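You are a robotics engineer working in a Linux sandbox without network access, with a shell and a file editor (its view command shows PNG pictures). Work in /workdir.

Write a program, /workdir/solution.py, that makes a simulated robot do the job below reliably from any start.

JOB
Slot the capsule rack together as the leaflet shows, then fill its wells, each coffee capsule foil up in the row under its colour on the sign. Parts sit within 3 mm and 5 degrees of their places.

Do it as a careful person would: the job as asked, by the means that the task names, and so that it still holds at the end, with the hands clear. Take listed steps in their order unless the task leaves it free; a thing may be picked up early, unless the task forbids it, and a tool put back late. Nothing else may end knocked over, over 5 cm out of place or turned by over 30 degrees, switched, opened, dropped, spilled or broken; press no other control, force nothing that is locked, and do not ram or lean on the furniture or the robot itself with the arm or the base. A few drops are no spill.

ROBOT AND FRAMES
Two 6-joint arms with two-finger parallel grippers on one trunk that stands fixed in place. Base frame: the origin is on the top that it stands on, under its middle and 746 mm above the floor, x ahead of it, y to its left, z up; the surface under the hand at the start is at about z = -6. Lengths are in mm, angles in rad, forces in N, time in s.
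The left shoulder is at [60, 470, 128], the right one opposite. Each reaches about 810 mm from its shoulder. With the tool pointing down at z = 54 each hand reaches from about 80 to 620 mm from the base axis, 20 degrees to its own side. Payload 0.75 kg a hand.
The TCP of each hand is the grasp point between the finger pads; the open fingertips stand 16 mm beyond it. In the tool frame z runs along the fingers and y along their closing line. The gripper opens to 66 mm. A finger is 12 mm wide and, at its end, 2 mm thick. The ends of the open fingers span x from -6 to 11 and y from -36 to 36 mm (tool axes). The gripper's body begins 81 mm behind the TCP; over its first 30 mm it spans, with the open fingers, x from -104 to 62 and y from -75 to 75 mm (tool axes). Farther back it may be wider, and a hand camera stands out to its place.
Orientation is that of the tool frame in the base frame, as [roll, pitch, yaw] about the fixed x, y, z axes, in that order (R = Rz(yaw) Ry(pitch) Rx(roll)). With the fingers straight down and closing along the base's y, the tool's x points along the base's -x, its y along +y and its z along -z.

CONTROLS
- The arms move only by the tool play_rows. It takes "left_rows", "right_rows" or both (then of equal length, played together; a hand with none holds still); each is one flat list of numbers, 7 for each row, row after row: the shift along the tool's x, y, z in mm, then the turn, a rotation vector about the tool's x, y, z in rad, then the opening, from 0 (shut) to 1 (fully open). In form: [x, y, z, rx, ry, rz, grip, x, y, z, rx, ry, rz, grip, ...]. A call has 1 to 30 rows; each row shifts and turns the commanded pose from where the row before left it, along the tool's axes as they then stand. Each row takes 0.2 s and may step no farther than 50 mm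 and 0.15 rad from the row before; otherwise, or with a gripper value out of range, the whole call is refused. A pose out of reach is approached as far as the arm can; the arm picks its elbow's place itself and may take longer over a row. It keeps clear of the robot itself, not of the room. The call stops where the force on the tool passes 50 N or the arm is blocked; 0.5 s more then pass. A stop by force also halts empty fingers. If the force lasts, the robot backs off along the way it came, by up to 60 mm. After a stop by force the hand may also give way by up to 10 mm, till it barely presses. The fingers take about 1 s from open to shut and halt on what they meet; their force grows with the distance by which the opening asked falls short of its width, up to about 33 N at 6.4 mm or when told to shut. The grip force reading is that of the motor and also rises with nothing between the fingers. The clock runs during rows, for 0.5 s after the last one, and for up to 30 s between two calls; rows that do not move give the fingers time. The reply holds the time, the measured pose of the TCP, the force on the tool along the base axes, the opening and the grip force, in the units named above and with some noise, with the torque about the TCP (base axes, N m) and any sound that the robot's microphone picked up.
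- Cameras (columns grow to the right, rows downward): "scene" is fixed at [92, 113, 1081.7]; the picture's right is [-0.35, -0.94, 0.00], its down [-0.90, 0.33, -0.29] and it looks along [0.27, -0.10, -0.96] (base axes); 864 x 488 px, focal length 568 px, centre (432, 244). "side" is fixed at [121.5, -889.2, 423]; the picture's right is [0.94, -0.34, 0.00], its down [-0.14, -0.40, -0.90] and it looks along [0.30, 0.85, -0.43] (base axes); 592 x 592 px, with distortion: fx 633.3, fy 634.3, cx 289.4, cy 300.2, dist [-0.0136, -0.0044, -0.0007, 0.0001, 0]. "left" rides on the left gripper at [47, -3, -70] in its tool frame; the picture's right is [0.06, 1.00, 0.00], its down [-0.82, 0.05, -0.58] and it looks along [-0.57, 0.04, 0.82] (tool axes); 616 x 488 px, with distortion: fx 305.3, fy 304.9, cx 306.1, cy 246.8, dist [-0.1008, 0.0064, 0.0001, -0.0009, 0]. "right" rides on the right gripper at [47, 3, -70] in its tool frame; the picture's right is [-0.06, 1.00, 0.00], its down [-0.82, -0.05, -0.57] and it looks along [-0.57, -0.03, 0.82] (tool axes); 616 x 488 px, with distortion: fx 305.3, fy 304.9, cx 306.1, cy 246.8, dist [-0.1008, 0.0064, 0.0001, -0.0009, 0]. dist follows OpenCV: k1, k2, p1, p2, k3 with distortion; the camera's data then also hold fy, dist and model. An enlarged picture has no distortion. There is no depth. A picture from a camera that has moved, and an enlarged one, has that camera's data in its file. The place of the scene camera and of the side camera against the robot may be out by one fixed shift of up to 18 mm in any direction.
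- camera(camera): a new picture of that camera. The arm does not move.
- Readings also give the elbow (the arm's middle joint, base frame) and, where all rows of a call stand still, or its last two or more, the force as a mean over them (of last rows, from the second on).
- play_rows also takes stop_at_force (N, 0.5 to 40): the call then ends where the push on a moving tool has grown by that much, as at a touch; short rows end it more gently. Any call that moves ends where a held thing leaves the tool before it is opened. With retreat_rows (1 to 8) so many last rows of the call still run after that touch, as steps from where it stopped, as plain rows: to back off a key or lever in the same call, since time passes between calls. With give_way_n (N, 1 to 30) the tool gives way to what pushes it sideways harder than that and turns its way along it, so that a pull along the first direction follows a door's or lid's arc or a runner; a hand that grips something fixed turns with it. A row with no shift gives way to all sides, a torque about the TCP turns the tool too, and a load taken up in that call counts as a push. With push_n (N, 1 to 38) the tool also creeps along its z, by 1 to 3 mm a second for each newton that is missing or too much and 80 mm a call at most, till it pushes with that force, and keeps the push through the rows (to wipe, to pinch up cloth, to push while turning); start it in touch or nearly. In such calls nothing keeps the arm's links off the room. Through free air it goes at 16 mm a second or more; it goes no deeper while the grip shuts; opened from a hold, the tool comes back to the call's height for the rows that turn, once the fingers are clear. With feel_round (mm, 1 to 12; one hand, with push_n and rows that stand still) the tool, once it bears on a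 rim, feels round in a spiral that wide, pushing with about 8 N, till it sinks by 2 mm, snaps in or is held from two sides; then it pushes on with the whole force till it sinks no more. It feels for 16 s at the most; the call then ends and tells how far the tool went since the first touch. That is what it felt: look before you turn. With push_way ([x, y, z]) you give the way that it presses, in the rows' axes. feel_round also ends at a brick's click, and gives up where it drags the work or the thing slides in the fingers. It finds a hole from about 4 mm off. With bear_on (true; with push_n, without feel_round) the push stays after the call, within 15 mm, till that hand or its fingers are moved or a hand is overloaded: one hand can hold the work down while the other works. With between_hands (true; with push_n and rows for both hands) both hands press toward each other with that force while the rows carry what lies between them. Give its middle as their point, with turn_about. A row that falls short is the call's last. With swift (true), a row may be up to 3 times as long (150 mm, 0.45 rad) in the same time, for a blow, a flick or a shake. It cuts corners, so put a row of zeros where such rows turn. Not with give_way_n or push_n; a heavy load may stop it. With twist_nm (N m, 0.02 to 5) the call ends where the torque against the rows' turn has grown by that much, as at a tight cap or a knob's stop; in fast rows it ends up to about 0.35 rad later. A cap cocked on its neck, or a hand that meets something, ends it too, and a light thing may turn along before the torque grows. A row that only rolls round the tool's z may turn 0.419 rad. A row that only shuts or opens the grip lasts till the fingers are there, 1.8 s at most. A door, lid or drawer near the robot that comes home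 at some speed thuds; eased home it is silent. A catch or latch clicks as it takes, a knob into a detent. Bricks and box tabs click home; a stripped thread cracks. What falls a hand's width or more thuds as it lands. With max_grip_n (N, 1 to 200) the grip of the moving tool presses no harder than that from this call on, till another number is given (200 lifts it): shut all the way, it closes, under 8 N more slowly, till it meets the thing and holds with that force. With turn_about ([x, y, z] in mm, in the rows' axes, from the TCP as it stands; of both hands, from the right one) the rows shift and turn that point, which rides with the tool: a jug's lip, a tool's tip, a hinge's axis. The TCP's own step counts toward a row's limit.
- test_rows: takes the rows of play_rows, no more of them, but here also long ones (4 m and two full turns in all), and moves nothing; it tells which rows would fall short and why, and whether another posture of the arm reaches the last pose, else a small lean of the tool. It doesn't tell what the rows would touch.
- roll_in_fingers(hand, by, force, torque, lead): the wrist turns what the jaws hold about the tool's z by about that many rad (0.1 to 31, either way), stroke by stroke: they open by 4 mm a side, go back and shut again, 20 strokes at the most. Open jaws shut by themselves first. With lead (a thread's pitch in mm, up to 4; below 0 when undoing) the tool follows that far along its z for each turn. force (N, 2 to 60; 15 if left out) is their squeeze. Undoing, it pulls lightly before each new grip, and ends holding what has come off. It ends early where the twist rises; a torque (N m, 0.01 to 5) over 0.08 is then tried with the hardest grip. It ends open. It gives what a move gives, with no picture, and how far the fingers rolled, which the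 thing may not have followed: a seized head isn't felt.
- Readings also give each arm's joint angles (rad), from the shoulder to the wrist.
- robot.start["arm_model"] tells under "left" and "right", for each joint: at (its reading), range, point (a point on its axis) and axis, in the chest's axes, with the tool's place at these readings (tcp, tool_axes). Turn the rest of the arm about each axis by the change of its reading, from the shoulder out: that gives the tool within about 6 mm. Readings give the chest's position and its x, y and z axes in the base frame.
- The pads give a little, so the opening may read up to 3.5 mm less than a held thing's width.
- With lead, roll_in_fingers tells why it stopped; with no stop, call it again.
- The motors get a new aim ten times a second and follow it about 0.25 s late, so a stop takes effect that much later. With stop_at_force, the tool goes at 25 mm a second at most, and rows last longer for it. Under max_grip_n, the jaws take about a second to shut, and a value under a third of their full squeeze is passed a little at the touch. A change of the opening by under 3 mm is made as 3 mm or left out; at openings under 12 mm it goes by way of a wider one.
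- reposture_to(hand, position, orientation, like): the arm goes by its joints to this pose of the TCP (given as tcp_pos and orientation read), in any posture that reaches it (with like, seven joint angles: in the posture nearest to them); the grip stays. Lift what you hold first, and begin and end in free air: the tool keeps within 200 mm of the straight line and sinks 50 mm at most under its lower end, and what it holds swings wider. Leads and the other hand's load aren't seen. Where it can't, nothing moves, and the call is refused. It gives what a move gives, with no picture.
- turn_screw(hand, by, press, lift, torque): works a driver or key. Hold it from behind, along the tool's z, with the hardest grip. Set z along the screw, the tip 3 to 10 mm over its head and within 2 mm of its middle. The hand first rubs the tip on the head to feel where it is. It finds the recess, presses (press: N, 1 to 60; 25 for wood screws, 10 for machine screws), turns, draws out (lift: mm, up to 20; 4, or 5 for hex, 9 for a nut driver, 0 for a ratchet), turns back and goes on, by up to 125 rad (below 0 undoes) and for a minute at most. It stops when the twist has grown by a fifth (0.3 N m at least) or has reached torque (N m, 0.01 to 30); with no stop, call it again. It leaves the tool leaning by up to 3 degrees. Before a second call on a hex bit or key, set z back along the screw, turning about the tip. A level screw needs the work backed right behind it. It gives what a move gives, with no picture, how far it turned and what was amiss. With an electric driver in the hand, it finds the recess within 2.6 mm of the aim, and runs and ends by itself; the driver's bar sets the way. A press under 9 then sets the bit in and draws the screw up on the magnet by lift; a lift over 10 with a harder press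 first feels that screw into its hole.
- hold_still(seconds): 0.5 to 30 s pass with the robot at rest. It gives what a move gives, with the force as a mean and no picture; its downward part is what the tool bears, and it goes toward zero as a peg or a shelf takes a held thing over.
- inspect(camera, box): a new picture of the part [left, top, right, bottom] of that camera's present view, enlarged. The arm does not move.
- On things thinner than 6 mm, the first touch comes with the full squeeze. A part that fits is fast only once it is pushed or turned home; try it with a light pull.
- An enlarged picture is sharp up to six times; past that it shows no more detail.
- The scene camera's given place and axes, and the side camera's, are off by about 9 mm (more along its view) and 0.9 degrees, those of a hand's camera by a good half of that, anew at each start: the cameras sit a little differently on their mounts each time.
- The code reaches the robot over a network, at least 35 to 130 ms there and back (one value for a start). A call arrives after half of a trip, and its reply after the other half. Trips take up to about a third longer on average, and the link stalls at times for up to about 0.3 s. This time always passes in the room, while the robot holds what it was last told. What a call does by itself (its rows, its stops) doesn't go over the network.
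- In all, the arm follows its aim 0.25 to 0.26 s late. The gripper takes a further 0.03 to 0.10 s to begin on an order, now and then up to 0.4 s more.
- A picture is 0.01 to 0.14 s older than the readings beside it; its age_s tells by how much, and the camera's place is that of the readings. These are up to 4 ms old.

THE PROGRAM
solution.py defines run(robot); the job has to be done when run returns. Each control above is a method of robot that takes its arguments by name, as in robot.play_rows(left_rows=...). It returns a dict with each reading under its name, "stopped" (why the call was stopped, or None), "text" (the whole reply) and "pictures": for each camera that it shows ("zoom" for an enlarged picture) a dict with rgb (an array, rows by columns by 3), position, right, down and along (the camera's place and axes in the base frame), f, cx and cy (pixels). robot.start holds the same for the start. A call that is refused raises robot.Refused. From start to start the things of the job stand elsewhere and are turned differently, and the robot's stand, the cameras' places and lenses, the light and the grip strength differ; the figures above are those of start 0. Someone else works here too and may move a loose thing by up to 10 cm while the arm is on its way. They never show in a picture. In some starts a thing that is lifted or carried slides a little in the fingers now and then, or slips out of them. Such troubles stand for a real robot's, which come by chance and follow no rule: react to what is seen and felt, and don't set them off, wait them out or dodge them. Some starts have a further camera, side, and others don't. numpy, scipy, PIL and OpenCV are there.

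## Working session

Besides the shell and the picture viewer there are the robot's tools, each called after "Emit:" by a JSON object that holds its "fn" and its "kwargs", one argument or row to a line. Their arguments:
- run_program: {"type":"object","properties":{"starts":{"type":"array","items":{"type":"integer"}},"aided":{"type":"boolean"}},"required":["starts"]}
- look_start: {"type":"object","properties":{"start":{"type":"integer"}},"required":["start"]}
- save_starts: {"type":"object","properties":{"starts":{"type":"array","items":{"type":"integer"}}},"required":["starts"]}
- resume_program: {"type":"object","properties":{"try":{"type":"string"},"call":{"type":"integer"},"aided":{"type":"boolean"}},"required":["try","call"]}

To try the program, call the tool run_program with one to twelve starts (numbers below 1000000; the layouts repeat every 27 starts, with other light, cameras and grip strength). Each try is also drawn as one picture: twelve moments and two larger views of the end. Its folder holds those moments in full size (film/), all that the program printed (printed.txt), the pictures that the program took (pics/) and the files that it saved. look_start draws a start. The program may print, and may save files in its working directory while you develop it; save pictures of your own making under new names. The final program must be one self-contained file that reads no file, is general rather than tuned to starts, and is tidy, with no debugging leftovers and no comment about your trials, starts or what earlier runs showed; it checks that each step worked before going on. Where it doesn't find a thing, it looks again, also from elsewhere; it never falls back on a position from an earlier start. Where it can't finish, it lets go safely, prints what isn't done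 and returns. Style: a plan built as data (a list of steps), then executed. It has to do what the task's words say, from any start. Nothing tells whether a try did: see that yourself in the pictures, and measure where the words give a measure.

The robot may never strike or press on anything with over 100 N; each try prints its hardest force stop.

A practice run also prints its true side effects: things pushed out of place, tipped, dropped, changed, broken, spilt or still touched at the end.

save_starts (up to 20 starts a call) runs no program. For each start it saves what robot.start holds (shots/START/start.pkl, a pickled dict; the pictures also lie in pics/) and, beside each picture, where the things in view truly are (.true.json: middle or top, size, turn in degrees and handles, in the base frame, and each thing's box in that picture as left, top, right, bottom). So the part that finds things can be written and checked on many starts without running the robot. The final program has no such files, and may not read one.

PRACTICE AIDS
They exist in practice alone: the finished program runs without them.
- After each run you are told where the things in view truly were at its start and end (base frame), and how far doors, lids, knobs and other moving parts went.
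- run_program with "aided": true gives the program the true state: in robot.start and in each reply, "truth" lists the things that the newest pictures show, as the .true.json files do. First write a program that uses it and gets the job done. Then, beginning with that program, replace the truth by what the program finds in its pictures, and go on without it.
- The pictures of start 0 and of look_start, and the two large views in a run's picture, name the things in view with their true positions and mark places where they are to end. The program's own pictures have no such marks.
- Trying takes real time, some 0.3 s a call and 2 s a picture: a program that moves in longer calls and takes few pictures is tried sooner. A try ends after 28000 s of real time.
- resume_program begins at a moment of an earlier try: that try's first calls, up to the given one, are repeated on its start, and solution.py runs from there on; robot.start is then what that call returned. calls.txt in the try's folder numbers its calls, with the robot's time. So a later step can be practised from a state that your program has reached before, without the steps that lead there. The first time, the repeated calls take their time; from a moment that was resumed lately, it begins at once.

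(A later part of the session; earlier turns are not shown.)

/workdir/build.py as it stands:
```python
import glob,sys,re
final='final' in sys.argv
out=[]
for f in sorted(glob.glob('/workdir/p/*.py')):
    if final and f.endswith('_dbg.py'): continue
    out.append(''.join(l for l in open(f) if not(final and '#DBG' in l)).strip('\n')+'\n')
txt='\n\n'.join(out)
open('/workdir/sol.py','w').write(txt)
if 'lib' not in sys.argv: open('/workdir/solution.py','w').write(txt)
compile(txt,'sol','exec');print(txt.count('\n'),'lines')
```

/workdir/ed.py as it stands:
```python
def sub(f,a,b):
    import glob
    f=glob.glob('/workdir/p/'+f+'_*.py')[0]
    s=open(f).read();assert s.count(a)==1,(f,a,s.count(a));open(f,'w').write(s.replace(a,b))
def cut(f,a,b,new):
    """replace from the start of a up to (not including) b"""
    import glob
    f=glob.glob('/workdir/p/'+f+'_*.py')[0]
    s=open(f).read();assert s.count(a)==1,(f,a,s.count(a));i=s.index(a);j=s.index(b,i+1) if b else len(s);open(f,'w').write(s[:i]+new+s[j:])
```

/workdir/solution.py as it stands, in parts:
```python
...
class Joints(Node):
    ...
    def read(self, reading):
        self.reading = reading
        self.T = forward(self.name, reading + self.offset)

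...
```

```bash
cd /workdir && ./lg 030_start275 600 790 | cut -c1-220 | head -120
```

```text
 600.0 steer 1 [-0.1 0. -0.7 -10.5 -9.6 -2.9]
 600.7 dip [0.3 -0.1 10.4 7.6 8.7 5.9]
 601.5 in hand [0.1 -0.2 1.6 -15.6 -27.4 0.9] 21.6
 601.5 rub 1 [0.8 0.3 4.6 8.6 4.2 -0.4] proud -6.5
 603.8 off [0.4 -0. 0.7 0.6 -2.7 -3.1]
 603.8 grip 34 -> 33.5 0.1 None
 608.7 off [0.5 -0.2 -0.2 11.6 -0.4 -2.6]
 608.7 ===== 11_0 bottom shelf cpu 44 calls 454
 608.7 PICK left shelf 1 [-30. 2.5 17. 0. -0. 1570.8] at [317.4 369.3 10.6]
 626.7 present {}
 628.8 steer 1 [0.2 -0.6 -0.1 -2.8 1.6 0.1]
 631.4 steer 2 [0.2 0.3 0.7 -5.2 5.8 1.]
 631.4 grip 0 -> 21.6 32.7 None
 634.7 in hand [-0.1 0.1 -0.5 6.1 1.9 -0.9] 21.6
 634.7 INSERT left shelf 1
 634.7 STOP time: 637.4
 634.7 TROUBLE the left arm was stopped: stopped in row 4 (left hand): the held thing left the tool; the commanded pose is now the measured one
 634.7 ===== 11_1r bottom shelf cpu 45 calls 471
 634.7 grip 8.0 -> 8.1 0.1 None
 644.8 trials [(241, 84, 327, 347, 13), (238, 83, 327, 348, 12), (222, 83, 327, 348, 10), (204, 92, 327, 347, 13)]
 644.8 found shelf 1 at [327.5 347.6 13.2] [0. 0. 1.] 0.76 224
 644.8 present {'foot': [86], 'holder': [96], 'shelf 1': [83], 'purple c 1': [82], 'purple c 2': [96], 'purple c 3': [84], 'purple c 4': [91], 'orange
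 644.8 trials [(250, 85, 327, 347, 13), (241, 84, 327, 347, 13), (230, 85, 327, 348, 9), (203, 92, 328, 347, 13)]
 644.8 found shelf 1 at [327.5 347.5 13.2] [0. 0. 1.] 0.76 229
 654.8 found shelf 1 at [319.3 363.7 43.5] [-0.3 -0. 1.] 0.73 230
 654.8 #230 left shelf 1 0.74/312 [25.9 6. -23.3 8.6 -304.3 1.3] 68!
 659.6 #231 scene shelf 1 0.82/570 [14.3 3.7 -14.9 5.7 -197.8 -0.3] 40!
 659.6 ===== 11_1 bottom shelf cpu 54 calls 487
 659.6 PICK left shelf 1 [30. 2.5 17. 0. -0. 1570.8] at [325.4 351.3 21.5]
 664.0 present {}
 664.0 #234 left shelf 1 0.15/395 REJECT
 664.0 TROUBLE the shelf 1 isn't where it was
 664.0 ===== 11_2r bottom shelf cpu 55 calls 491
 670.8 trials [(255, 88, 267, 326, 13), (242, 83, 267, 326, 13), (204, 91, 267, 326, 13), (179, 87, 267, 330, 13)]
 670.8 found shelf 1 at [268. 326.1 13.1] [0. 0. 1.] 0.79 236
 670.8 present {'foot': [86], 'holder': [96], 'shelf 1': [89], 'purple c 1': [84], 'purple c 2': [96], 'purple c 3': [87], 'purple c 4': [92], 'orange
 670.8 trials [(264, 87, 267, 326, 13), (255, 87, 267, 326, 12), (254, 88, 267, 326, 12), (238, 83, 267, 326, 12)]
 670.8 found shelf 1 at [268. 326.1 13.2] [-0. -0. 1.] 0.80 241
 680.2 found shelf 1 at [267.3 325.1 13.2] [0. 0. 1.] 0.84 242
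 684.3 ===== 11_2 bottom shelf cpu 61 calls 505
 684.3 PICK left shelf 1 [30. 2.5 17. 0. -0. 1570.8] at [268. 326.1 13.1]
 688.2 present {}
 689.4 steer 0 [-0.1 -0. 0.6 0.7 2.5 2.2]
 692.4 steer 2 [0.8 0.4 -0. -1.7 5.1 -1.8]
 692.4 grip 0 -> 21.6 32.5 None
 695.8 in hand [-0.5 0.1 0.2 0.2 5.8 4.] 21.6
 695.8 INSERT left shelf 1
 695.8 STOP time: 705.4
 695.8 TROUBLE the left arm was stopped: stopped in row 6 (left hand): the held thing left the tool; the commanded pose is now the measured one
 695.8 ===== 11_3r bottom shelf cpu 62 calls 519
 695.8 grip 8.0 -> 8.1 0.1 None
 717.7 trials [(259, 85, 253, -59, 51), (202, 84, 253, -59, 39), (192, 87, 253, -61, 51), (154, 76, 230, -32, 55)]
 717.7 found shelf 1 at [253.4 -59.3 51.1] [0. 0. 1.] 0.80 250
 717.7 present {'foot': [91], 'holder': [96], 'shelf 1': [82], 'purple c 1': [84], 'purple c 2': [96], 'purple c 3': [84], 'purple c 4': [91], 'orange
 717.7 trials [(256, 85, 253, -59, 38), (254, 86, 253, -59, 51), (201, 84, 253, -59, 39), (191, 87, 253, -61, 51)]
 717.7 found shelf 1 at [253.4 -59.4 38.2] [-0.2 -0. 1.] 0.78 255
 730.8 found shelf 1 at [255.5 -49.8 37.8] [-0.2 0. 1.] 0.81 256
 735.2 ===== 11_3 bottom shelf cpu 70 calls 538
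 735.2 PICK right shelf 1 [-30. 2.5 17. 0. -0. 1570.8] at [253.3 -59.3 48.9]
 744.3 present {}
 748.2 steer 2 [1.1 1.5 1. -0.9 0.4 -0.]
 751.0 steer 2 [-0.1 0.3 -0.7 11.3 8.8 -8.2]
 751.0 grip 0 -> 21.6 32.9 None
 751.0 STOP time: 754.8
 751.0 TROUBLE the right arm was stopped: stopped in row 6 (right hand): the held thing left the tool; the commanded pose is now the measured one
 751.0 ===== 11_4r bottom shelf cpu 71 calls 553
 751.0 grip 8.0 -> 8.1 0.1 None
 768.1 trials [(269, 87, 254, -60, 39), (261, 87, 254, -60, 36), (189, 76, 254, -60, 39), (151, 90, 254, -61, 51)]
 768.1 found shelf 1 at [254.4 -60.3 39.2] [0. 0. 1.] 0.81 263
 768.1 present {'foot': [91], 'holder': [96], 'shelf 1': [83], 'purple c 1': [82], 'purple c 2': [97], 'purple c 3': [89], 'purple c 4': [91], 'orange
 768.1 trials [(277, 88, 254, -60, 39), (207, 84, 254, -60, 38), (181, 76, 255, -60, 39), (158, 70, 253, -57, 51)]
 768.1 found shelf 1 at [254.4 -60.3 39.2] [0. 0. 1.] 0.82 268
 779.8 found shelf 1 at [256.4 -50.9 38.7] [-0.2 0. 1.] 0.82 269
 784.6 ===== 11_4 bottom shelf cpu 79 calls 570
 784.6 PICK right shelf 1 [-30. 2.5 17. 0. -0. 1570.8] at [254.7 -60.1 49.2]
```

```bash
cd /workdir
cat p/i_plan.py
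```

```text
# -------------------------------------------------------------------------------------- plan

# The steps of one group may be done in any order.
Step = collections.namedtuple("Step", "name action arguments group", defaults=[(), None])
ATTEMPTS = 7


def make_plan():
    """The leaflet's steps. A part is given by its shape, its seat, and the parts that bear and guide it."""
    level, frame = 77.0, ("foot", "left side", "right side")
    rows = list(zip(("top", "second", "third", "bottom"), PINS[::-1], TREADS[::-1]))
    return [
        Step("clearing the view", Worker.clear_view),
        Step("survey", Worker.survey),
        Step("calibration", Worker.calibrate),
        Step("finding the rest", Worker.find_the_rest),
        Step("left side", Worker.fit, (SIDE, shift(-SPAN, 0, level) @ turn(Z, np.pi / 2), ["foot"])),
        Step("right side", Worker.fit, (SIDE, shift(SPAN, 0, level) @ turn(Z, np.pi / 2), ["foot"])),
        Step("rail", Worker.fit, (RAIL, shift(0, RAIL_SLOT, level - 14), frame)),
        Step("sign", Worker.fit, (SIGN, shift(0, SIGN_SLOT, level + 79), frame)),
        *(Step(f"{row} shelf", Worker.fit, (SHELF, shift(0, y, level + z + 8.5), frame)) for row, y, z in rows),
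        Step("reading the sign", Worker.read_sign),
        *(Step(f"capsule {k + 1} of the {row} shelf", Worker.fit,
               (CAPSULE, shift(x, 0, 20 - WELL_DEPTH), [f"{row} shelf"], k), group=row)
          for row, _, _ in rows for k, x in enumerate(WELLS)),
        Step("last look", Worker.last_look),
    ]


def next_step(left, failures):
    """The first step that is left, or another of its group if it keeps failing."""
    peers = [step for step in left if step.group and step.group == left[0].group]
    return min(peers, key=lambda step: failures[step.name] // 2, default=left[0])


def run(robot):
    robot = Counted(robot)  #DBG
    if "cases" in OPT: OPT.update(min(OPT["cases"], key=lambda case: abs(case["t"] - robot.start["time"])))  #DBG
    if "from" in OPT: robot.start = dict(robot.start, pictures=pickle.load(open("/workdir/shots/0/start.pkl", "rb"))["pictures"])  #DBG
    mishaps = (Trouble, robot.Refused, ArithmeticError, LookupError, ValueError)
    worker, plan, failures, troubled = Worker(robot), make_plan(), collections.Counter(), False
    if "from" in OPT: worker, troubled = restore(OPT["from"][0] + "/s/%s.pkl" % OPT["from"][1], robot)  #DBG
    while left := [step for step in plan if step.name not in worker.done]:
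        name, action, arguments, _ = next_step(left, failures)
        if failures[name] >= ATTEMPTS:
            break
        k = [s.name for s in plan].index(name); tag = "%d_%d%s" % (k, failures[name], "r" * troubled)  #DBG
        DBG["step"] = k; DBG["worker"] = worker  #DBG
        if k >= OPT.get("steps", 99): flush(); return  #DBG
        log("=====", tag, name, "cpu %.0f" % time.process_time(), "calls", robot.calls); snapshot(worker, tag, troubled)  #DBG
        try:
            if troubled:
                worker.recover(afresh=failures[name] in (3, 5))
            else:
                worker.done[name] = action(worker, *arguments)
            troubled = False
        except mishaps as trouble:
            print(f"{name}: {trouble}")
            if not isinstance(trouble, Trouble): import traceback; log(traceback.format_exc())  #DBG
            if failures[name] >= OPT.get("fails", 99): log("TROUBLE", trouble); flush(); return  #DBG
            log("TROUBLE", trouble)  #DBG
            failures[name] += 1
            troubled = True
    flush()  #DBG
    if left and "calibration" in worker.done:
        try:
            worker.stand_back()
        except mishaps as trouble:
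            print(f"standing back: {trouble}")
    if "drop" in OPT: return  #DBG
    print("Not done: " + ", ".join(step.name for step in left) if left else "The rack is built and filled.")
```

```bash
cd /workdir && python - <<'E'
from ed import sub
sub('i','ATTEMPTS = 7','ATTEMPTS = 9')
sub('i','afresh=failures[name] in (3, 5))','afresh=failures[name] in (3, 5, 7))')
E
python build.py final && wc -l solution.py && cp solution.py final_a.py && python build.py lib && cmp solution.py final_a.py && grep -nE 'log\(|OPT|DBG|seen\(|snapshot|open\(|pickle|json|flush|imwrite|Counted|traceback|start [0-9]|TODO|XXX' solution.py; awk 'length>120' solution.py | wc -l; head -40 solution.py; python -c "import solution"
```

```text
2305 lines
2305 solution.py
2439 lines
620:            ratio = np.log((self.image + 20) / (earlier + 20))
0
"""Slots the capsule rack together and fills its wells.

Edge models of the parts are fitted to the pictures. One Kalman filter holds the poses of all
parts together with the errors of the cameras and of the joint readings, so that a part in the
hand can be steered against its seat. Lengths are in mm, angles in rad, poses are 4 x 4 matrices.
"""
import collections
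import contextlib
import functools
import itertools

import cv2
import numpy as np
from scipy.linalg import block_diag
from scipy.spatial import cKDTree
from scipy.spatial.transform import Rotation

# ---------------------------------------------------------------------------------- geometry

X, Y, Z = 0, 1, 2
I4 = np.eye(4)
inv, norm = np.linalg.inv, np.linalg.norm


def turn(axis, angle):
    """Rotation about a coordinate axis; an array of angles gives an array of poses."""
    T = np.tile(I4, np.shape(angle) + (1, 1))
    i, j = (axis + 1) % 3, (axis + 2) % 3
    T[..., i, i] = T[..., j, j] = np.cos(angle)
    T[..., j, i] = np.sin(angle)
    T[..., i, j] = -T[..., j, i]
    return T


def shift(x=0.0, y=0.0, z=0.0):
    p = np.stack(np.broadcast_arrays(x, y, z), -1)
    T = np.tile(I4, p.shape[:-1] + (1, 1))
    T[..., :3, 3] = p
    return T
```

```bash
cd /workdir && cat > lint.py <<'E'
import ast,sys,builtins,collections
src=open('solution.py').read(); t=ast.parse(src)
names=collections.Counter()
for n in ast.walk(t):
    if isinstance(n,ast.Name) and isinstance(n.ctx,ast.Load): names[n.id]+=1
    if isinstance(n,ast.Attribute) and isinstance(n.ctx,ast.Load): names[n.attr]+=1
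defs=[]
for n in t.body:
    if isinstance(n,(ast.FunctionDef,ast.ClassDef)): defs.append(n.name)
    if isinstance(n,ast.ClassDef):
        defs+= [m.name for m in n.body if isinstance(m,ast.FunctionDef) and not m.name.startswith('__')]
    if isinstance(n,ast.Assign):
        for x in n.targets:
            defs+=[y.id for y in ast.walk(x) if isinstance(y,ast.Name)]
    if isinstance(n,(ast.Import,ast.ImportFrom)):
        defs+=[(a.asname or a.name).split('.')[0] for a in n.names]
print('unused:',[d for d in defs if not names[d]])
# attributes stored but never loaded
st={n.attr for n in ast.walk(t) if isinstance(n,ast.Attribute) and isinstance(n.ctx,ast.Store)}
print('attrs never read:',[a for a in st if not names[a]])
# locals never read / undefined names
import symtable
top=set(defs)|set(dir(builtins))
def walk(s,path):
    for sym in s.get_symbols():
        if s.get_type()=='function':
            if sym.is_global() and sym.get_name() not in top: print('undefined',path,sym.get_name())
    for c in s.get_children(): walk(c,path+[c.get_name()])
walk(symtable.symtable(src,'s','exec'),[])
for f in ast.walk(t):
    if isinstance(f,ast.FunctionDef):
        ld={n.id for n in ast.walk(f) if isinstance(n,ast.Name) and isinstance(n.ctx,ast.Load)}
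        sto={n.id for n in ast.walk(f) if isinstance(n,ast.Name) and isinstance(n.ctx,ast.Store)}|{a.arg for a in f.args.args+f.args.kwonlyargs}
        u=[x for x in sto-ld if x not in('_','self')]
        if u: print('unused local',f.name,f.lineno,u)
E
python lint.py
```

```text
unused: ['run']
attrs never read: []
unused local edges_from 150 ['eye']
unused local vagueness 153 ['eye']
unused local points 195 ['step']
unused local features 824 ['wrist']
```

Emit:
{"fn": "run_program", "kwargs": {
  "starts": [283,284,285,286,287,288,289,290,291,292,293,294]
}}

```text
start 283: the program ran to its end; ended at 1170 s after 947 calls; force stops 0; side effects: none; picture: runs/031_start283/film.png
truly, at the start (base frame, mm): slate foot middle [424.0, 10.0, 14.0], turned -80.0 degrees; stepped side middle [541.0, 290.0, 95.0], turned -91.0 degrees; stepped side middle [495.0, 291.0, 95.0], turned -91.0 degrees; cross rail middle [409.0, 292.0, 30.0], turned -91.0 degrees; flavour sign middle [451.0, 291.0, 46.0], turned -91.0 degrees; capsule shelf middle [335.0, 293.0, 15.0], turned -89.0 degrees; coffee capsule middle [396.0, -213.0, 19.0], turned -91.0 degrees; coffee capsule middle [394.0, -361.0, 19.0], turned 3.0 degrees; coffee capsule middle [395.0, -287.0, 19.0], turned -44.0 degrees; capsule shelf middle [152.0, 208.0, 11.0], turned -67.0 degrees; coffee capsule middle [463.0, -288.0, 19.0], turned 144.0 degrees; coffee capsule middle [532.0, -215.0, 19.0], turned -75.0 degrees; coffee capsule middle [464.0, -214.0, 19.0], turned 97.0 degrees; capsule shelf middle [322.0, -322.0, 15.0], turned -92.0 degrees; coffee capsule middle [442.0, -466.0, 19.0], turned 12.0 degrees; coffee capsule middle [354.0, -487.0, 16.0], turned 132.0 degrees
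truly, at the end (base frame, mm): slate foot middle [425.0, 11.0, 14.0], turned -80.0 degrees; stepped side middle [442.0, -82.0, 91.0], turned 10.0 degrees; stepped side middle [409.0, 105.0, 91.0], turned 10.0 degrees; cross rail middle [426.0, 11.0, 77.0], turned -80.0 degrees; flavour sign middle [528.0, 30.0, 170.0], turned -80.0 degrees; capsule shelf middle [493.0, 24.0, 125.0], turned 100.0 degrees; coffee capsule middle [482.0, 82.0, 136.0], turned -127.0 degrees; coffee capsule middle [441.0, 15.0, 112.0], turned -77.0 degrees; coffee capsule middle [452.0, -44.0, 112.0], turned -136.0 degrees; capsule shelf middle [442.0, 14.0, 101.0], turned 100.0 degrees; coffee capsule middle [431.0, 74.0, 112.0], turned 80.0 degrees; coffee capsule middle [493.0, 23.0, 136.0], turned -4.0 degrees; coffee capsule middle [504.0, -35.0, 136.0], turned 35.0 degrees; capsule shelf middle [391.0, 6.0, 77.0], turned 100.0 degrees; coffee capsule middle [330.0, 54.0, 64.0], turned -53.0 degrees; coffee capsule middle [340.0, -4.0, 64.0], turned -61.0 degrees
The rack is built and filled.

start 284: the program ran to its end; ended at 1194 s after 937 calls; force stops 0; side effects: none; picture: runs/031_start284/film.png
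truly, at the start (base frame, mm): slate foot middle [340.0, 24.0, 14.0], turned -78.0 degrees; stepped side middle [535.0, 329.0, 95.0], turned -90.0 degrees; stepped side middle [489.0, 329.0, 95.0], turned -90.0 degrees; cross rail middle [403.0, 330.0, 30.0], turned -90.0 degrees; flavour sign middle [445.0, 329.0, 46.0], turned -90.0 degrees; capsule shelf middle [329.0, 330.0, 15.0], turned -89.0 degrees; coffee capsule middle [393.0, -175.0, 19.0], turned -90.0 degrees; coffee capsule middle [392.0, -323.0, 19.0], turned 4.0 degrees; coffee capsule middle [392.0, -249.0, 19.0], turned -43.0 degrees; capsule shelf middle [229.0, 379.0, 15.0], turned 89.0 degrees; coffee capsule middle [460.0, -250.0, 19.0], turned 145.0 degrees; coffee capsule middle [531.0, -131.0, 19.0], turned 117.0 degrees; coffee capsule middle [461.0, -176.0, 19.0], turned 98.0 degrees; capsule shelf middle [320.0, -285.0, 15.0], turned -91.0 degrees; coffee capsule middle [459.0, -398.0, 19.0], turned -121.0 degrees; coffee capsule middle [391.0, -397.0, 19.0], turned 51.0 degrees
truly, at the end (base frame, mm): slate foot middle [340.0, 24.0, 14.0], turned -78.0 degrees; stepped side middle [360.0, -69.0, 91.0], turned 11.0 degrees; stepped side middle [322.0, 117.0, 91.0], turned 11.0 degrees; cross rail middle [341.0, 24.0, 77.0], turned 102.0 degrees; flavour sign middle [443.0, 44.0, 170.0], turned -78.0 degrees; capsule shelf middle [408.0, 37.0, 125.0], turned 102.0 degrees; coffee capsule middle [395.0, 96.0, 136.0], turned -137.0 degrees; coffee capsule middle [357.0, 29.0, 112.0], turned -78.0 degrees; coffee capsule middle [369.0, -30.0, 112.0], turned 25.0 degrees; capsule shelf middle [255.0, 8.0, 53.0], turned -79.0 degrees; coffee capsule middle [345.0, 87.0, 112.0], turned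 101.0 degrees; coffee capsule middle [408.0, 37.0, 136.0], turned 104.0 degrees; coffee capsule middle [419.0, -21.0, 136.0], turned 49.0 degrees; capsule shelf middle [357.0, 28.0, 101.0], turned 102.0 degrees; coffee capsule middle [243.0, 67.0, 64.0], turned -170.0 degrees; coffee capsule middle [306.0, 18.0, 88.0], turned 177.0 degrees
The rack is built and filled.

start 285: the program ran to its end; ended at 1281 s after 994 calls; force stops 0; side effects: none; picture: runs/031_start285/film.png
truly, at the start (base frame, mm): slate foot middle [455.0, 55.0, 8.0], turned -95.0 degrees; stepped side middle [563.0, 374.0, 89.0], turned -90.0 degrees; stepped side middle [517.0, 373.0, 89.0], turned -90.0 degrees; cross rail middle [431.0, 373.0, 24.0], turned -90.0 degrees; flavour sign middle [473.0, 373.0, 40.0], turned -90.0 degrees; capsule shelf middle [357.0, 372.0, 9.0], turned -88.0 degrees; coffee capsule middle [427.0, -132.0, 13.0], turned -90.0 degrees; coffee capsule middle [428.0, -280.0, 13.0], turned 4.0 degrees; coffee capsule middle [427.0, -206.0, 13.0], turned -43.0 degrees; capsule shelf middle [189.0, 321.0, 7.0], turned -164.0 degrees; coffee capsule middle [271.0, -63.0, 13.0], turned -48.0 degrees; coffee capsule middle [563.0, -131.0, 13.0], turned -74.0 degrees; coffee capsule middle [495.0, -132.0, 13.0], turned 98.0 degrees; capsule shelf middle [356.0, -243.0, 9.0], turned -91.0 degrees; coffee capsule middle [496.0, -354.0, 13.0], turned -121.0 degrees; coffee capsule middle [428.0, -354.0, 13.0], turned 51.0 degrees
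truly, at the end (base frame, mm): slate foot middle [455.0, 55.0, 8.0], turned -95.0 degrees; stepped side middle [447.0, -40.0, 85.0], turned -5.0 degrees; stepped side middle [463.0, 150.0, 85.0], turned -5.0 degrees; cross rail middle [456.0, 55.0, 71.0], turned -95.0 degrees; flavour sign middle [558.0, 46.0, 164.0], turned -95.0 degrees; capsule shelf middle [522.0, 49.0, 119.0], turned 85.0 degrees; coffee capsule middle [476.0, 113.0, 106.0], turned -72.0 degrees; coffee capsule middle [471.0, 53.0, 106.0], turned -73.0 degrees; coffee capsule middle [466.0, -7.0, 106.0], turned -3.0 degrees; capsule shelf middle [471.0, 53.0, 95.0], turned 85.0 degrees; coffee capsule middle [527.0, 109.0, 130.0], turned -6.0 degrees; coffee capsule middle [522.0, 48.0, 130.0], turned -125.0 degrees; coffee capsule middle [518.0, -11.0, 130.0], turned 35.0 degrees; capsule shelf middle [419.0, 59.0, 71.0], turned 85.0 degrees; coffee capsule middle [374.0, 124.0, 58.0], turned -38.0 degrees; coffee capsule middle [419.0, 59.0, 82.0], turned -18.0 degrees
third shelf: the right arm was stopped: stopped in row 6 (right hand): the held thing left the tool; the commanded pose is now the measured one
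capsule 2 of the bottom shelf: the orange capsule 1 isn't where it was
The rack is built and filled.

start 286: the program ran to its end; ended at 1228 s after 953 calls; force stops 0; side effects: none; picture: runs/031_start286/film.png
truly, at the start (base frame, mm): slate foot middle [342.0, 106.0, 6.0], turned 3.0 degrees; stepped side middle [497.0, 367.0, 87.0], turned -91.0 degrees; stepped side middle [451.0, 367.0, 87.0], turned -91.0 degrees; cross rail middle [365.0, 369.0, 22.0], turned -91.0 degrees; flavour sign middle [407.0, 368.0, 38.0], turned -91.0 degrees; capsule shelf middle [291.0, 370.0, 7.0], turned -89.0 degrees; coffee capsule middle [350.0, -136.0, 11.0], turned -91.0 degrees; coffee capsule middle [347.0, -284.0, 11.0], turned 3.0 degrees; coffee capsule middle [190.0, -66.0, 11.0], turned 148.0 degrees; capsule shelf middle [129.0, 316.0, 6.0], turned -179.0 degrees; coffee capsule middle [416.0, -211.0, 11.0], turned 144.0 degrees; coffee capsule middle [485.0, -138.0, 11.0], turned -75.0 degrees; coffee capsule middle [418.0, -137.0, 11.0], turned 97.0 degrees; capsule shelf middle [276.0, -245.0, 7.0], turned -92.0 degrees; coffee capsule middle [414.0, -359.0, 11.0], turned -122.0 degrees; coffee capsule middle [346.0, -358.0, 11.0], turned 50.0 degrees
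truly, at the end (base frame, mm): slate foot middle [342.0, 106.0, 6.0], turned 3.0 degrees; stepped side middle [437.0, 112.0, 83.0], turned 93.0 degrees; stepped side middle [247.0, 102.0, 83.0], turned 93.0 degrees; cross rail middle [342.0, 108.0, 69.0], turned -177.0 degrees; flavour sign middle [337.0, 211.0, 162.0], turned 3.0 degrees; capsule shelf middle [339.0, 175.0, 117.0], turned -177.0 degrees; coffee capsule middle [279.0, 172.0, 128.0], turned 7.0 degrees; coffee capsule middle [341.0, 123.0, 104.0], turned 151.0 degrees; coffee capsule middle [399.0, 178.0, 128.0], turned -44.0 degrees; capsule shelf middle [342.0, 123.0, 93.0], turned 3.0 degrees; coffee capsule middle [282.0, 121.0, 104.0], turned -109.0 degrees; coffee capsule middle [338.0, 174.0, 128.0], turned 37.0 degrees; coffee capsule middle [402.0, 126.0, 104.0], turned -122.0 degrees; capsule shelf middle [345.0, 72.0, 69.0], turned -177.0 degrees; coffee capsule middle [287.0, 17.0, 56.0], turned -166.0 degrees; coffee capsule middle [345.0, 72.0, 80.0], turned -125.0 degrees
capsule 3 of the second shelf: the teal capsule 3 isn't where it was
The rack is built and filled.

start 287: the program ran to its end; ended at 1725 s after 1221 calls; force stops 0; side effects: none; picture: runs/031_start287/film.png
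truly, at the start (base frame, mm): slate foot middle [395.0, 41.0, 9.0], turned 169.0 degrees; stepped side middle [535.0, 310.0, 90.0], turned -92.0 degrees; stepped side middle [489.0, 312.0, 90.0], turned -92.0 degrees; cross rail middle [403.0, 316.0, 25.0], turned -92.0 degrees; flavour sign middle [445.0, 314.0, 41.0], turned -92.0 degrees; capsule shelf middle [329.0, 319.0, 10.0], turned -91.0 degrees; coffee capsule middle [376.0, -189.0, 14.0], turned -92.0 degrees; coffee capsule middle [370.0, -337.0, 14.0], turned 2.0 degrees; coffee capsule middle [373.0, -263.0, 14.0], turned -45.0 degrees; capsule shelf middle [80.0, 248.0, 2.0], turned 97.0 degrees; coffee capsule middle [441.0, -265.0, 14.0], turned 143.0 degrees; coffee capsule middle [512.0, -194.0, 14.0], turned -76.0 degrees; coffee capsule middle [434.0, -200.0, 14.0], turned 176.0 degrees; capsule shelf middle [300.0, -296.0, 10.0], turned -93.0 degrees; coffee capsule middle [436.0, -413.0, 14.0], turned -123.0 degrees; coffee capsule middle [368.0, -411.0, 14.0], turned 49.0 degrees
truly, at the end (base frame, mm): slate foot middle [395.0, 40.0, 9.0], turned 169.0 degrees; stepped side middle [303.0, 59.0, 86.0], turned -101.0 degrees; stepped side middle [489.0, 21.0, 86.0], turned -102.0 degrees; cross rail middle [395.0, 39.0, 73.0], turned -12.0 degrees; flavour sign middle [374.0, -62.0, 165.0], turned 168.0 degrees; capsule shelf middle [383.0, -27.0, 120.0], turned -12.0 degrees; coffee capsule middle [442.0, -39.0, 131.0], turned -179.0 degrees; coffee capsule middle [393.0, 24.0, 107.0], turned -82.0 degrees; coffee capsule middle [335.0, 37.0, 107.0], turned -86.0 degrees; capsule shelf middle [393.0, 25.0, 96.0], turned -12.0 degrees; coffee capsule middle [452.0, 12.0, 107.0],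 turned -91.0 degrees; coffee capsule middle [383.0, -27.0, 131.0], turned -125.0 degrees; coffee capsule middle [324.0, -14.0, 131.0], turned -16.0 degrees; capsule shelf middle [403.0, 74.0, 72.0], turned -12.0 degrees; coffee capsule middle [473.0, 113.0, 59.0], turned 138.0 degrees; coffee capsule middle [404.0, 74.0, 83.0], turned -35.0 degrees
top shelf: the shelf 2 isn't where it was
The rack is built and filled.

start 288: the program ran to its end; ended at 1179 s after 921 calls; force stops 0; side effects: none; picture: runs/031_start288/film.png
truly, at the start (base frame, mm): slate foot middle [361.0, 83.0, 10.0], turned -97.0 degrees; stepped side middle [567.0, 371.0, 91.0], turned -97.0 degrees; stepped side middle [521.0, 376.0, 91.0], turned -97.0 degrees; cross rail middle [436.0, 386.0, 26.0], turned -97.0 degrees; flavour sign middle [478.0, 382.0, 42.0], turned -97.0 degrees; capsule shelf middle [363.0, 395.0, 11.0], turned -95.0 degrees; coffee capsule middle [369.0, -114.0, 15.0], turned -97.0 degrees; coffee capsule middle [352.0, -261.0, 15.0], turned -3.0 degrees; coffee capsule middle [361.0, -188.0, 15.0], turned -50.0 degrees; capsule shelf middle [260.0, 386.0, 11.0], turned -103.0 degrees; coffee capsule middle [428.0, -196.0, 15.0], turned 138.0 degrees; coffee capsule middle [516.0, -69.0, 15.0], turned -170.0 degrees; coffee capsule middle [429.0, -113.0, 15.0], turned 3.0 degrees; capsule shelf middle [285.0, -215.0, 11.0], turned -98.0 degrees; coffee capsule middle [378.0, -391.0, 12.0], turned 137.0 degrees; coffee capsule middle [260.0, -380.0, 11.0], turned 77.0 degrees
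truly, at the end (base frame, mm): slate foot middle [361.0, 83.0, 10.0], turned -97.0 degrees; stepped side middle [350.0, -11.0, 87.0], turned -7.0 degrees; stepped side middle [373.0, 178.0, 87.0], turned -7.0 degrees; cross rail middle [363.0, 83.0, 73.0], turned 83.0 degrees; flavour sign middle [465.0, 71.0, 166.0], turned -97.0 degrees; capsule shelf middle [429.0, 75.0, 121.0], turned 83.0 degrees; coffee capsule middle [437.0, 134.0, 132.0], turned -63.0 degrees; coffee capsule middle [378.0, 82.0, 108.0], turned 79.0 degrees; coffee capsule middle [371.0, 21.0, 108.0], turned -17.0 degrees; capsule shelf middle [378.0, 81.0, 97.0], turned 83.0 degrees; coffee capsule middle [333.0, 148.0, 84.0], turned -170.0 degrees; coffee capsule middle [430.0, 74.0, 132.0], turned 139.0 degrees; coffee capsule middle [422.0, 15.0, 132.0], turned -82.0 degrees; capsule shelf middle [326.0, 88.0, 73.0], turned 84.0 degrees; coffee capsule middle [385.0, 140.0, 108.0], turned -108.0 degrees; coffee capsule middle [326.0, 88.0, 84.0], turned -138.0 degrees
The rack is built and filled.

start 289: the program ran to its end; ended at 1670 s after 1215 calls; force stops 0; side effects: none; picture: runs/031_start289/film.png
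truly, at the start (base frame, mm): slate foot middle [446.0, 77.0, 10.0], turned -176.0 degrees; stepped side middle [517.0, 349.0, 91.0], turned -84.0 degrees; stepped side middle [472.0, 344.0, 91.0], turned -84.0 degrees; cross rail middle [386.0, 335.0, 26.0], turned -84.0 degrees; flavour sign middle [428.0, 339.0, 42.0], turned -84.0 degrees; capsule shelf middle [312.0, 327.0, 11.0], turned -82.0 degrees; coffee capsule middle [434.0, -168.0, 15.0], turned -84.0 degrees; coffee capsule middle [450.0, -315.0, 15.0], turned 10.0 degrees; coffee capsule middle [291.0, -126.0, 15.0], turned -44.0 degrees; capsule shelf middle [174.0, 215.0, 9.0], turned 116.0 degrees; coffee capsule middle [281.0, -205.0, 15.0], turned -178.0 degrees; coffee capsule middle [569.0, -153.0, 15.0], turned -68.0 degrees; coffee capsule middle [501.0, -161.0, 15.0], turned 104.0 degrees; capsule shelf middle [374.0, -285.0, 11.0], turned -85.0 degrees; coffee capsule middle [525.0, -381.0, 15.0], turned -115.0 degrees; coffee capsule middle [458.0, -389.0, 15.0], turned 57.0 degrees
truly, at the end (base frame, mm): slate foot middle [446.0, 76.0, 10.0], turned -176.0 degrees; stepped side middle [542.0, 83.0, 87.0], turned -86.0 degrees; stepped side middle [352.0, 69.0, 87.0], turned -86.0 degrees; cross rail middle [447.0, 74.0, 73.0], turned -176.0 degrees; flavour sign middle [454.0, -28.0, 166.0], turned -176.0 degrees; capsule shelf middle [452.0, 7.0, 121.0], turned 4.0 degrees; coffee capsule middle [508.0, 64.0, 108.0], turned -9.0 degrees; coffee capsule middle [447.0, 59.0, 108.0], turned -13.0 degrees; coffee capsule middle [393.0, 3.0, 132.0], turned -52.0 degrees; capsule shelf middle [447.0, 60.0, 97.0], turned -176.0 degrees; coffee capsule middle [512.0, 12.0, 132.0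], turned -157.0 degrees; coffee capsule middle [453.0, 7.0, 132.0], turned 99.0 degrees; coffee capsule middle [387.0, 55.0, 108.0], turned -149.0 degrees; capsule shelf middle [444.0, 111.0, 73.0], turned 4.0 degrees; coffee capsule middle [500.0, 168.0, 60.0], turned 11.0 degrees; coffee capsule middle [444.0, 110.0, 84.0], turned 65.0 degrees
third shelf: the shelf 3 isn't where it was
The rack is built and filled.

start 290: the program ran to its end; ended at 1335 s after 1055 calls; force stops 0; side effects: none; picture: runs/031_start290/film.png
truly, at the start (base frame, mm): slate foot middle [398.0, 30.0, 10.0], turned -112.0 degrees; stepped side middle [549.0, 332.0, 91.0], turned -88.0 degrees; stepped side middle [503.0, 331.0, 91.0], turned -88.0 degrees; cross rail middle [417.0, 328.0, 26.0], turned -88.0 degrees; flavour sign middle [459.0, 329.0, 42.0], turned -88.0 degrees; capsule shelf middle [343.0, 325.0, 11.0], turned -87.0 degrees; coffee capsule middle [427.0, -177.0, 15.0], turned -88.0 degrees; coffee capsule middle [432.0, -325.0, 15.0], turned 6.0 degrees; coffee capsule middle [430.0, -251.0, 15.0], turned -41.0 degrees; capsule shelf middle [95.0, 222.0, 3.0], turned 42.0 degrees; coffee capsule middle [498.0, -249.0, 15.0], turned 147.0 degrees; coffee capsule middle [563.0, -173.0, 15.0], turned -72.0 degrees; coffee capsule middle [495.0, -175.0, 15.0], turned 100.0 degrees; capsule shelf middle [359.0, -290.0, 11.0], turned -89.0 degrees; coffee capsule middle [496.0, -429.0, 15.0], turned 90.0 degrees; coffee capsule middle [428.0, -454.0, 11.0], turned -164.0 degrees
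truly, at the end (base frame, mm): slate foot middle [398.0, 30.0, 10.0], turned -112.0 degrees; stepped side middle [364.0, -59.0, 87.0], turned -22.0 degrees; stepped side middle [434.0, 118.0, 87.0], turned -22.0 degrees; cross rail middle [400.0, 29.0, 73.0], turned -111.0 degrees; flavour sign middle [496.0, -8.0, 166.0], turned -112.0 degrees; capsule shelf middle [462.0, 5.0, 121.0], turned 68.0 degrees; coffee capsule middle [484.0, 61.0, 132.0], turned -155.0 degrees; coffee capsule middle [414.0, 24.0, 108.0], turned 71.0 degrees; coffee capsule middle [392.0, -31.0, 108.0], turned -18.0 degrees; capsule shelf middle [414.0, 24.0, 97.0], turned -112.0 degrees; coffee capsule middle [437.0, 80.0, 108.0], turned 68.0 degrees; coffee capsule middle [462.0, 5.0, 132.0], turned -144.0 degrees; coffee capsule middle [440.0, -51.0, 132.0], turned 22.0 degrees; capsule shelf middle [366.0, 43.0, 73.0], turned 68.0 degrees; coffee capsule middle [338.0, 119.0, 60.0], turned 21.0 degrees; coffee capsule middle [316.0, 63.0, 60.0], turned -51.0 degrees
left side: the left arm was stopped: stopped in row 8 (left hand): the held thing left the tool; the commanded pose is now the measured one
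capsule 2 of the top shelf: the orange capsule 3 isn't where it was
The rack is built and filled.

start 291: the program ran to its end; ended at 1181 s after 969 calls; force stops 0; side effects: none; picture: runs/031_start291/film.png
truly, at the start (base frame, mm): slate foot middle [383.0, 83.0, 12.0], turned -2.0 degrees; stepped side middle [561.0, 340.0, 93.0], turned -91.0 degrees; stepped side middle [515.0, 341.0, 93.0], turned -91.0 degrees; cross rail middle [429.0, 343.0, 28.0], turned -91.0 degrees; flavour sign middle [471.0, 342.0, 44.0], turned -91.0 degrees; capsule shelf middle [313.0, 372.0, 13.0], turned 89.0 degrees; coffee capsule middle [480.0, -159.0, 17.0], turned -43.0 degrees; coffee capsule middle [411.0, -310.0, 17.0], turned 3.0 degrees; coffee capsule middle [412.0, -236.0, 17.0], turned -44.0 degrees; capsule shelf middle [233.0, 371.0, 13.0], turned -94.0 degrees; coffee capsule middle [480.0, -237.0, 17.0], turned 144.0 degrees; coffee capsule middle [554.0, -141.0, 17.0], turned 60.0 degrees; coffee capsule middle [394.0, -81.0, 17.0], turned -7.0 degrees; capsule shelf middle [339.0, -271.0, 13.0], turned -92.0 degrees; coffee capsule middle [477.0, -385.0, 17.0], turned -122.0 degrees; coffee capsule middle [263.0, -384.0, 17.0], turned 123.0 degrees
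truly, at the end (base frame, mm): slate foot middle [384.0, 84.0, 12.0], turned -2.0 degrees; stepped side middle [479.0, 81.0, 89.0], turned 88.0 degrees; stepped side middle [289.0, 87.0, 89.0], turned 88.0 degrees; cross rail middle [384.0, 85.0, 76.0], turned -2.0 degrees; flavour sign middle [387.0, 188.0, 168.0], turned -2.0 degrees; capsule shelf middle [385.0, 152.0, 123.0], turned -2.0 degrees; coffee capsule middle [325.0, 155.0, 134.0], turned -59.0 degrees; coffee capsule middle [384.0, 101.0, 110.0], turned 151.0 degrees; coffee capsule middle [444.0, 98.0, 110.0], turned -59.0 degrees; capsule shelf middle [384.0, 101.0, 99.0], turned 178.0 degrees; coffee capsule middle [324.0, 102.0, 110.0], turned -115.0 degrees; coffee capsule middle [385.0, 152.0, 134.0], turned 161.0 degrees; coffee capsule middle [445.0, 151.0, 134.0], turned 126.0 degrees; capsule shelf middle [383.0, 49.0, 75.0], turned 178.0 degrees; coffee capsule middle [322.0, -1.0, 62.0], turned -7.0 degrees; coffee capsule middle [384.0, 49.0, 86.0], turned 4.0 degrees
third shelf: the shelf 1 isn't where it was
The rack is built and filled.

start 292: the program ran to its end; ended at 1339 s after 993 calls; force stops 0; side effects: none; picture: runs/031_start292/film.png
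truly, at the start (base frame, mm): slate foot middle [377.0, 55.0, 9.0], turned -97.0 degrees; stepped side middle [584.0, 342.0, 90.0], turned -97.0 degrees; stepped side middle [539.0, 348.0, 90.0], turned -97.0 degrees; cross rail middle [453.0, 358.0, 25.0], turned -97.0 degrees; flavour sign middle [495.0, 353.0, 41.0], turned -97.0 degrees; capsule shelf middle [382.0, 345.0, 10.0], turned 81.0 degrees; coffee capsule middle [386.0, -143.0, 14.0], turned -97.0 degrees; coffee capsule middle [368.0, -290.0, 14.0], turned -3.0 degrees; coffee capsule middle [377.0, -216.0, 14.0], turned -50.0 degrees; capsule shelf middle [218.0, 330.0, 9.0], turned -177.0 degrees; coffee capsule middle [444.0, -224.0, 14.0], turned 138.0 degrees; coffee capsule middle [521.0, -159.0, 14.0], turned -81.0 degrees; coffee capsule middle [453.0, -151.0, 14.0], turned 91.0 degrees; capsule shelf middle [301.0, -243.0, 10.0], turned -98.0 degrees; coffee capsule middle [427.0, -371.0, 14.0], turned -128.0 degrees; coffee capsule middle [359.0, -363.0, 14.0], turned 44.0 degrees
truly, at the end (base frame, mm): slate foot middle [377.0, 55.0, 9.0], turned -97.0 degrees; stepped side middle [367.0, -39.0, 86.0], turned -7.0 degrees; stepped side middle [389.0, 149.0, 86.0], turned -7.0 degrees; cross rail middle [379.0, 55.0, 73.0], turned -97.0 degrees; flavour sign middle [481.0, 42.0, 165.0], turned -97.0 degrees; capsule shelf middle [445.0, 47.0, 120.0], turned -97.0 degrees; coffee capsule middle [453.0, 107.0, 131.0], turned -146.0 degrees; coffee capsule middle [395.0, 54.0, 107.0], turned 59.0 degrees; coffee capsule middle [388.0, -6.0, 107.0], turned -1.0 degrees; capsule shelf middle [394.0, 54.0, 96.0], turned 83.0 degrees; coffee capsule middle [401.0, 114.0, 107.0], turned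 -172.0 degrees; coffee capsule middle [445.0, 48.0, 131.0], turned -121.0 degrees; coffee capsule middle [438.0, -12.0, 131.0], turned 9.0 degrees; capsule shelf middle [343.0, 59.0, 72.0], turned 83.0 degrees; coffee capsule middle [296.0, 126.0, 59.0], turned 164.0 degrees; coffee capsule middle [343.0, 60.0, 83.0], turned 125.0 degrees
bottom shelf: the shelf 2 isn't seen in the fingers
bottom shelf: the shelf 2 has turned too far in the fingers
The rack is built and filled.

start 293: the program ran to its end; ended at 1210 s after 977 calls; force stops 0; side effects: none; picture: runs/031_start293/film.png
truly, at the start (base frame, mm): slate foot middle [383.0, 49.0, 12.0], turned -93.0 degrees; stepped side middle [569.0, 350.0, 93.0], turned -93.0 degrees; stepped side middle [523.0, 352.0, 93.0], turned -93.0 degrees; cross rail middle [437.0, 356.0, 28.0], turned -93.0 degrees; flavour sign middle [479.0, 354.0, 44.0], turned -93.0 degrees; capsule shelf middle [363.0, 360.0, 13.0], turned -91.0 degrees; coffee capsule middle [405.0, -148.0, 17.0], turned -93.0 degrees; coffee capsule middle [398.0, -295.0, 17.0], turned 1.0 degrees; coffee capsule middle [546.0, -83.0, 17.0], turned -56.0 degrees; capsule shelf middle [192.0, 305.0, 11.0], turned 176.0 degrees; coffee capsule middle [469.0, -225.0, 17.0], turned 142.0 degrees; coffee capsule middle [541.0, -154.0, 17.0], turned -77.0 degrees; coffee capsule middle [473.0, -151.0, 17.0], turned 95.0 degrees; capsule shelf middle [328.0, -254.0, 13.0], turned -94.0 degrees; coffee capsule middle [462.0, -373.0, 17.0], turned -124.0 degrees; coffee capsule middle [381.0, -405.0, 17.0], turned -5.0 degrees
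truly, at the end (base frame, mm): slate foot middle [383.0, 49.0, 12.0], turned -93.0 degrees; stepped side middle [378.0, -46.0, 89.0], turned -3.0 degrees; stepped side middle [388.0, 144.0, 89.0], turned -3.0 degrees; cross rail middle [385.0, 49.0, 75.0], turned -93.0 degrees; flavour sign middle [487.0, 44.0, 168.0], turned -93.0 degrees; capsule shelf middle [451.0, 46.0, 123.0], turned 87.0 degrees; coffee capsule middle [455.0, 105.0, 134.0], turned -142.0 degrees; coffee capsule middle [400.0, 48.0, 110.0], turned 89.0 degrees; coffee capsule middle [397.0, -12.0, 110.0], turned -122.0 degrees; capsule shelf middle [400.0, 48.0, 99.0], turned 87.0 degrees; coffee capsule middle [403.0, 109.0, 110.0], turned -156.0 degrees; coffee capsule middle [451.0, 45.0, 134.0], turned -43.0 degrees; coffee capsule middle [448.0, -14.0, 134.0], turned 19.0 degrees; capsule shelf middle [348.0, 51.0, 75.0], turned 87.0 degrees; coffee capsule middle [299.0, 115.0, 62.0], turned -36.0 degrees; coffee capsule middle [348.0, 51.0, 86.0], turned -116.0 degrees
left side: the left arm was stopped: stopped in row 7 (left hand): the held thing left the tool; the commanded pose is now the measured one
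left side: the left arm was stopped: stopped in row 8 (left hand): the held thing left the tool; the commanded pose is now the measured one
The rack is built and filled.

start 294: the program ran to its end; ended at 1213 s after 955 calls; force stops 0; side effects: none; picture: runs/031_start294/film.png
truly, at the start (base frame, mm): slate foot middle [384.0, 85.0, 7.0], turned -83.0 degrees; stepped side middle [517.0, 414.0, 88.0], turned -83.0 degrees; stepped side middle [471.0, 408.0, 88.0], turned -83.0 degrees; cross rail middle [386.0, 398.0, 23.0], turned -83.0 degrees; flavour sign middle [428.0, 403.0, 39.0], turned -83.0 degrees; capsule shelf middle [312.0, 389.0, 8.0], turned -82.0 degrees; coffee capsule middle [439.0, -104.0, 12.0], turned -83.0 degrees; coffee capsule middle [456.0, -251.0, 12.0], turned 11.0 degrees; coffee capsule middle [567.0, -16.0, 12.0], turned 22.0 degrees; capsule shelf middle [231.0, 374.0, 8.0], turned -85.0 degrees; coffee capsule middle [515.0, -170.0, 12.0], turned 152.0 degrees; coffee capsule middle [574.0, -88.0, 12.0], turned -67.0 degrees; coffee capsule middle [506.0, -96.0, 12.0], turned 105.0 degrees; capsule shelf middle [380.0, -222.0, 8.0], turned -84.0 degrees; coffee capsule middle [533.0, -317.0, 12.0], turned -114.0 degrees; coffee capsule middle [403.0, -387.0, 9.0], turned 86.0 degrees
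truly, at the end (base frame, mm): slate foot middle [384.0, 86.0, 7.0], turned -83.0 degrees; stepped side middle [396.0, -8.0, 84.0], turned 7.0 degrees; stepped side middle [373.0, 180.0, 84.0], turned 7.0 degrees; cross rail middle [386.0, 86.0, 70.0], turned 97.0 degrees; flavour sign middle [488.0, 98.0, 163.0], turned -83.0 degrees; capsule shelf middle [452.0, 94.0, 118.0], turned 97.0 degrees; coffee capsule middle [445.0, 154.0, 129.0], turned -104.0 degrees; coffee capsule middle [400.0, 88.0, 105.0], turned -69.0 degrees; coffee capsule middle [357.0, 23.0, 81.0], turned -34.0 degrees; capsule shelf middle [400.0, 88.0, 94.0], turned 97.0 degrees; coffee capsule middle [394.0, 147.0, 105.0], turned -156.0 degrees; coffee capsule middle [451.0, 94.0, 129.0], turned -108.0 degrees; coffee capsule middle [459.0, 34.0, 129.0], turned 51.0 degrees; capsule shelf middle [298.0, 76.0, 46.0], turned 97.0 degrees; coffee capsule middle [290.0, 136.0, 57.0], turned -152.0 degrees; coffee capsule middle [349.0, 82.0, 81.0], turned -139.0 degrees
third shelf: the shelf 1 isn't where it was
The rack is built and filled.
```

```bash
cd /workdir; ls runs/031_start283 runs/031_start283/film; ls runs/031_start283/pics | tail -8; cat fin; tail -5 runs/031_start283/calls.txt | cut -c1-200
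```

```text
runs/031_start283:
calls.txt
film
film.png
pics
printed.txt
solution.py

runs/031_start283/film:
00_0s.png
01_41s.png
02_87s.png
03_129s.png
04_186s.png
05_268s.png
06_420s.png
07_576s.png
08_754s.png
09_886s.png
10_1042s.png
11_1170s.png
989_zoom.json
989_zoom.png
992_zoom.json
992_zoom.png
993_zoom.json
993_zoom.png
994_zoom.json
994_zoom.png
#!/usr/bin/env python
# last scene picture of the rack, redrawn in the foot's frame (sign at the top, its x to the right)
import sys;sys.path.insert(0,'/workdir/src')
from dbg import *
import re
ims=[]
for f in sorted(sum((glob.glob(f'/workdir/runs/{r}/log.txt') for r in sys.argv[1:]),[])):
    run=f.split('/')[3];S=sorted(glob.glob(f'/workdir/runs/{run}/s/25_*.pkl'))
    if not S:continue
    t=open(f).read();n=int(re.findall(r'#(\d+) scene foot',t)[-1]);w=restore(S[-1])[0].world;pic=Picture(None,loadpic(run,n))
    x,y=np.meshgrid(np.arange(-125,125,1.2),np.arange(140,-130,-1.2))
    im=pic.colours(pic.pixels(apply(inv(w.scene.pose())@w.foot.pose(),np.stack([x,y,102+y*24/52],-1)))).astype(np.uint8)
    cv2.putText(im,run[9:]+' '+''.join(c[0] for c in eval(re.findall(r"\d sign (\['.*\])",t)[-1])),(2,16),0,.6,(255,0,0),2);ims.append(im)
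while len(ims)%5:ims.append(ims[0]*0)
cv2.imwrite('/tmp/a.png',np.vstack([np.hstack(ims[i:i+5]) for i in range(0,len(ims),5)])[...,::-1])
943 1169.9 s play_rows
944 1169.9 s inspect
945 1170.0 s inspect
946 1170.2 s inspect
947 1170.3 s inspect
```

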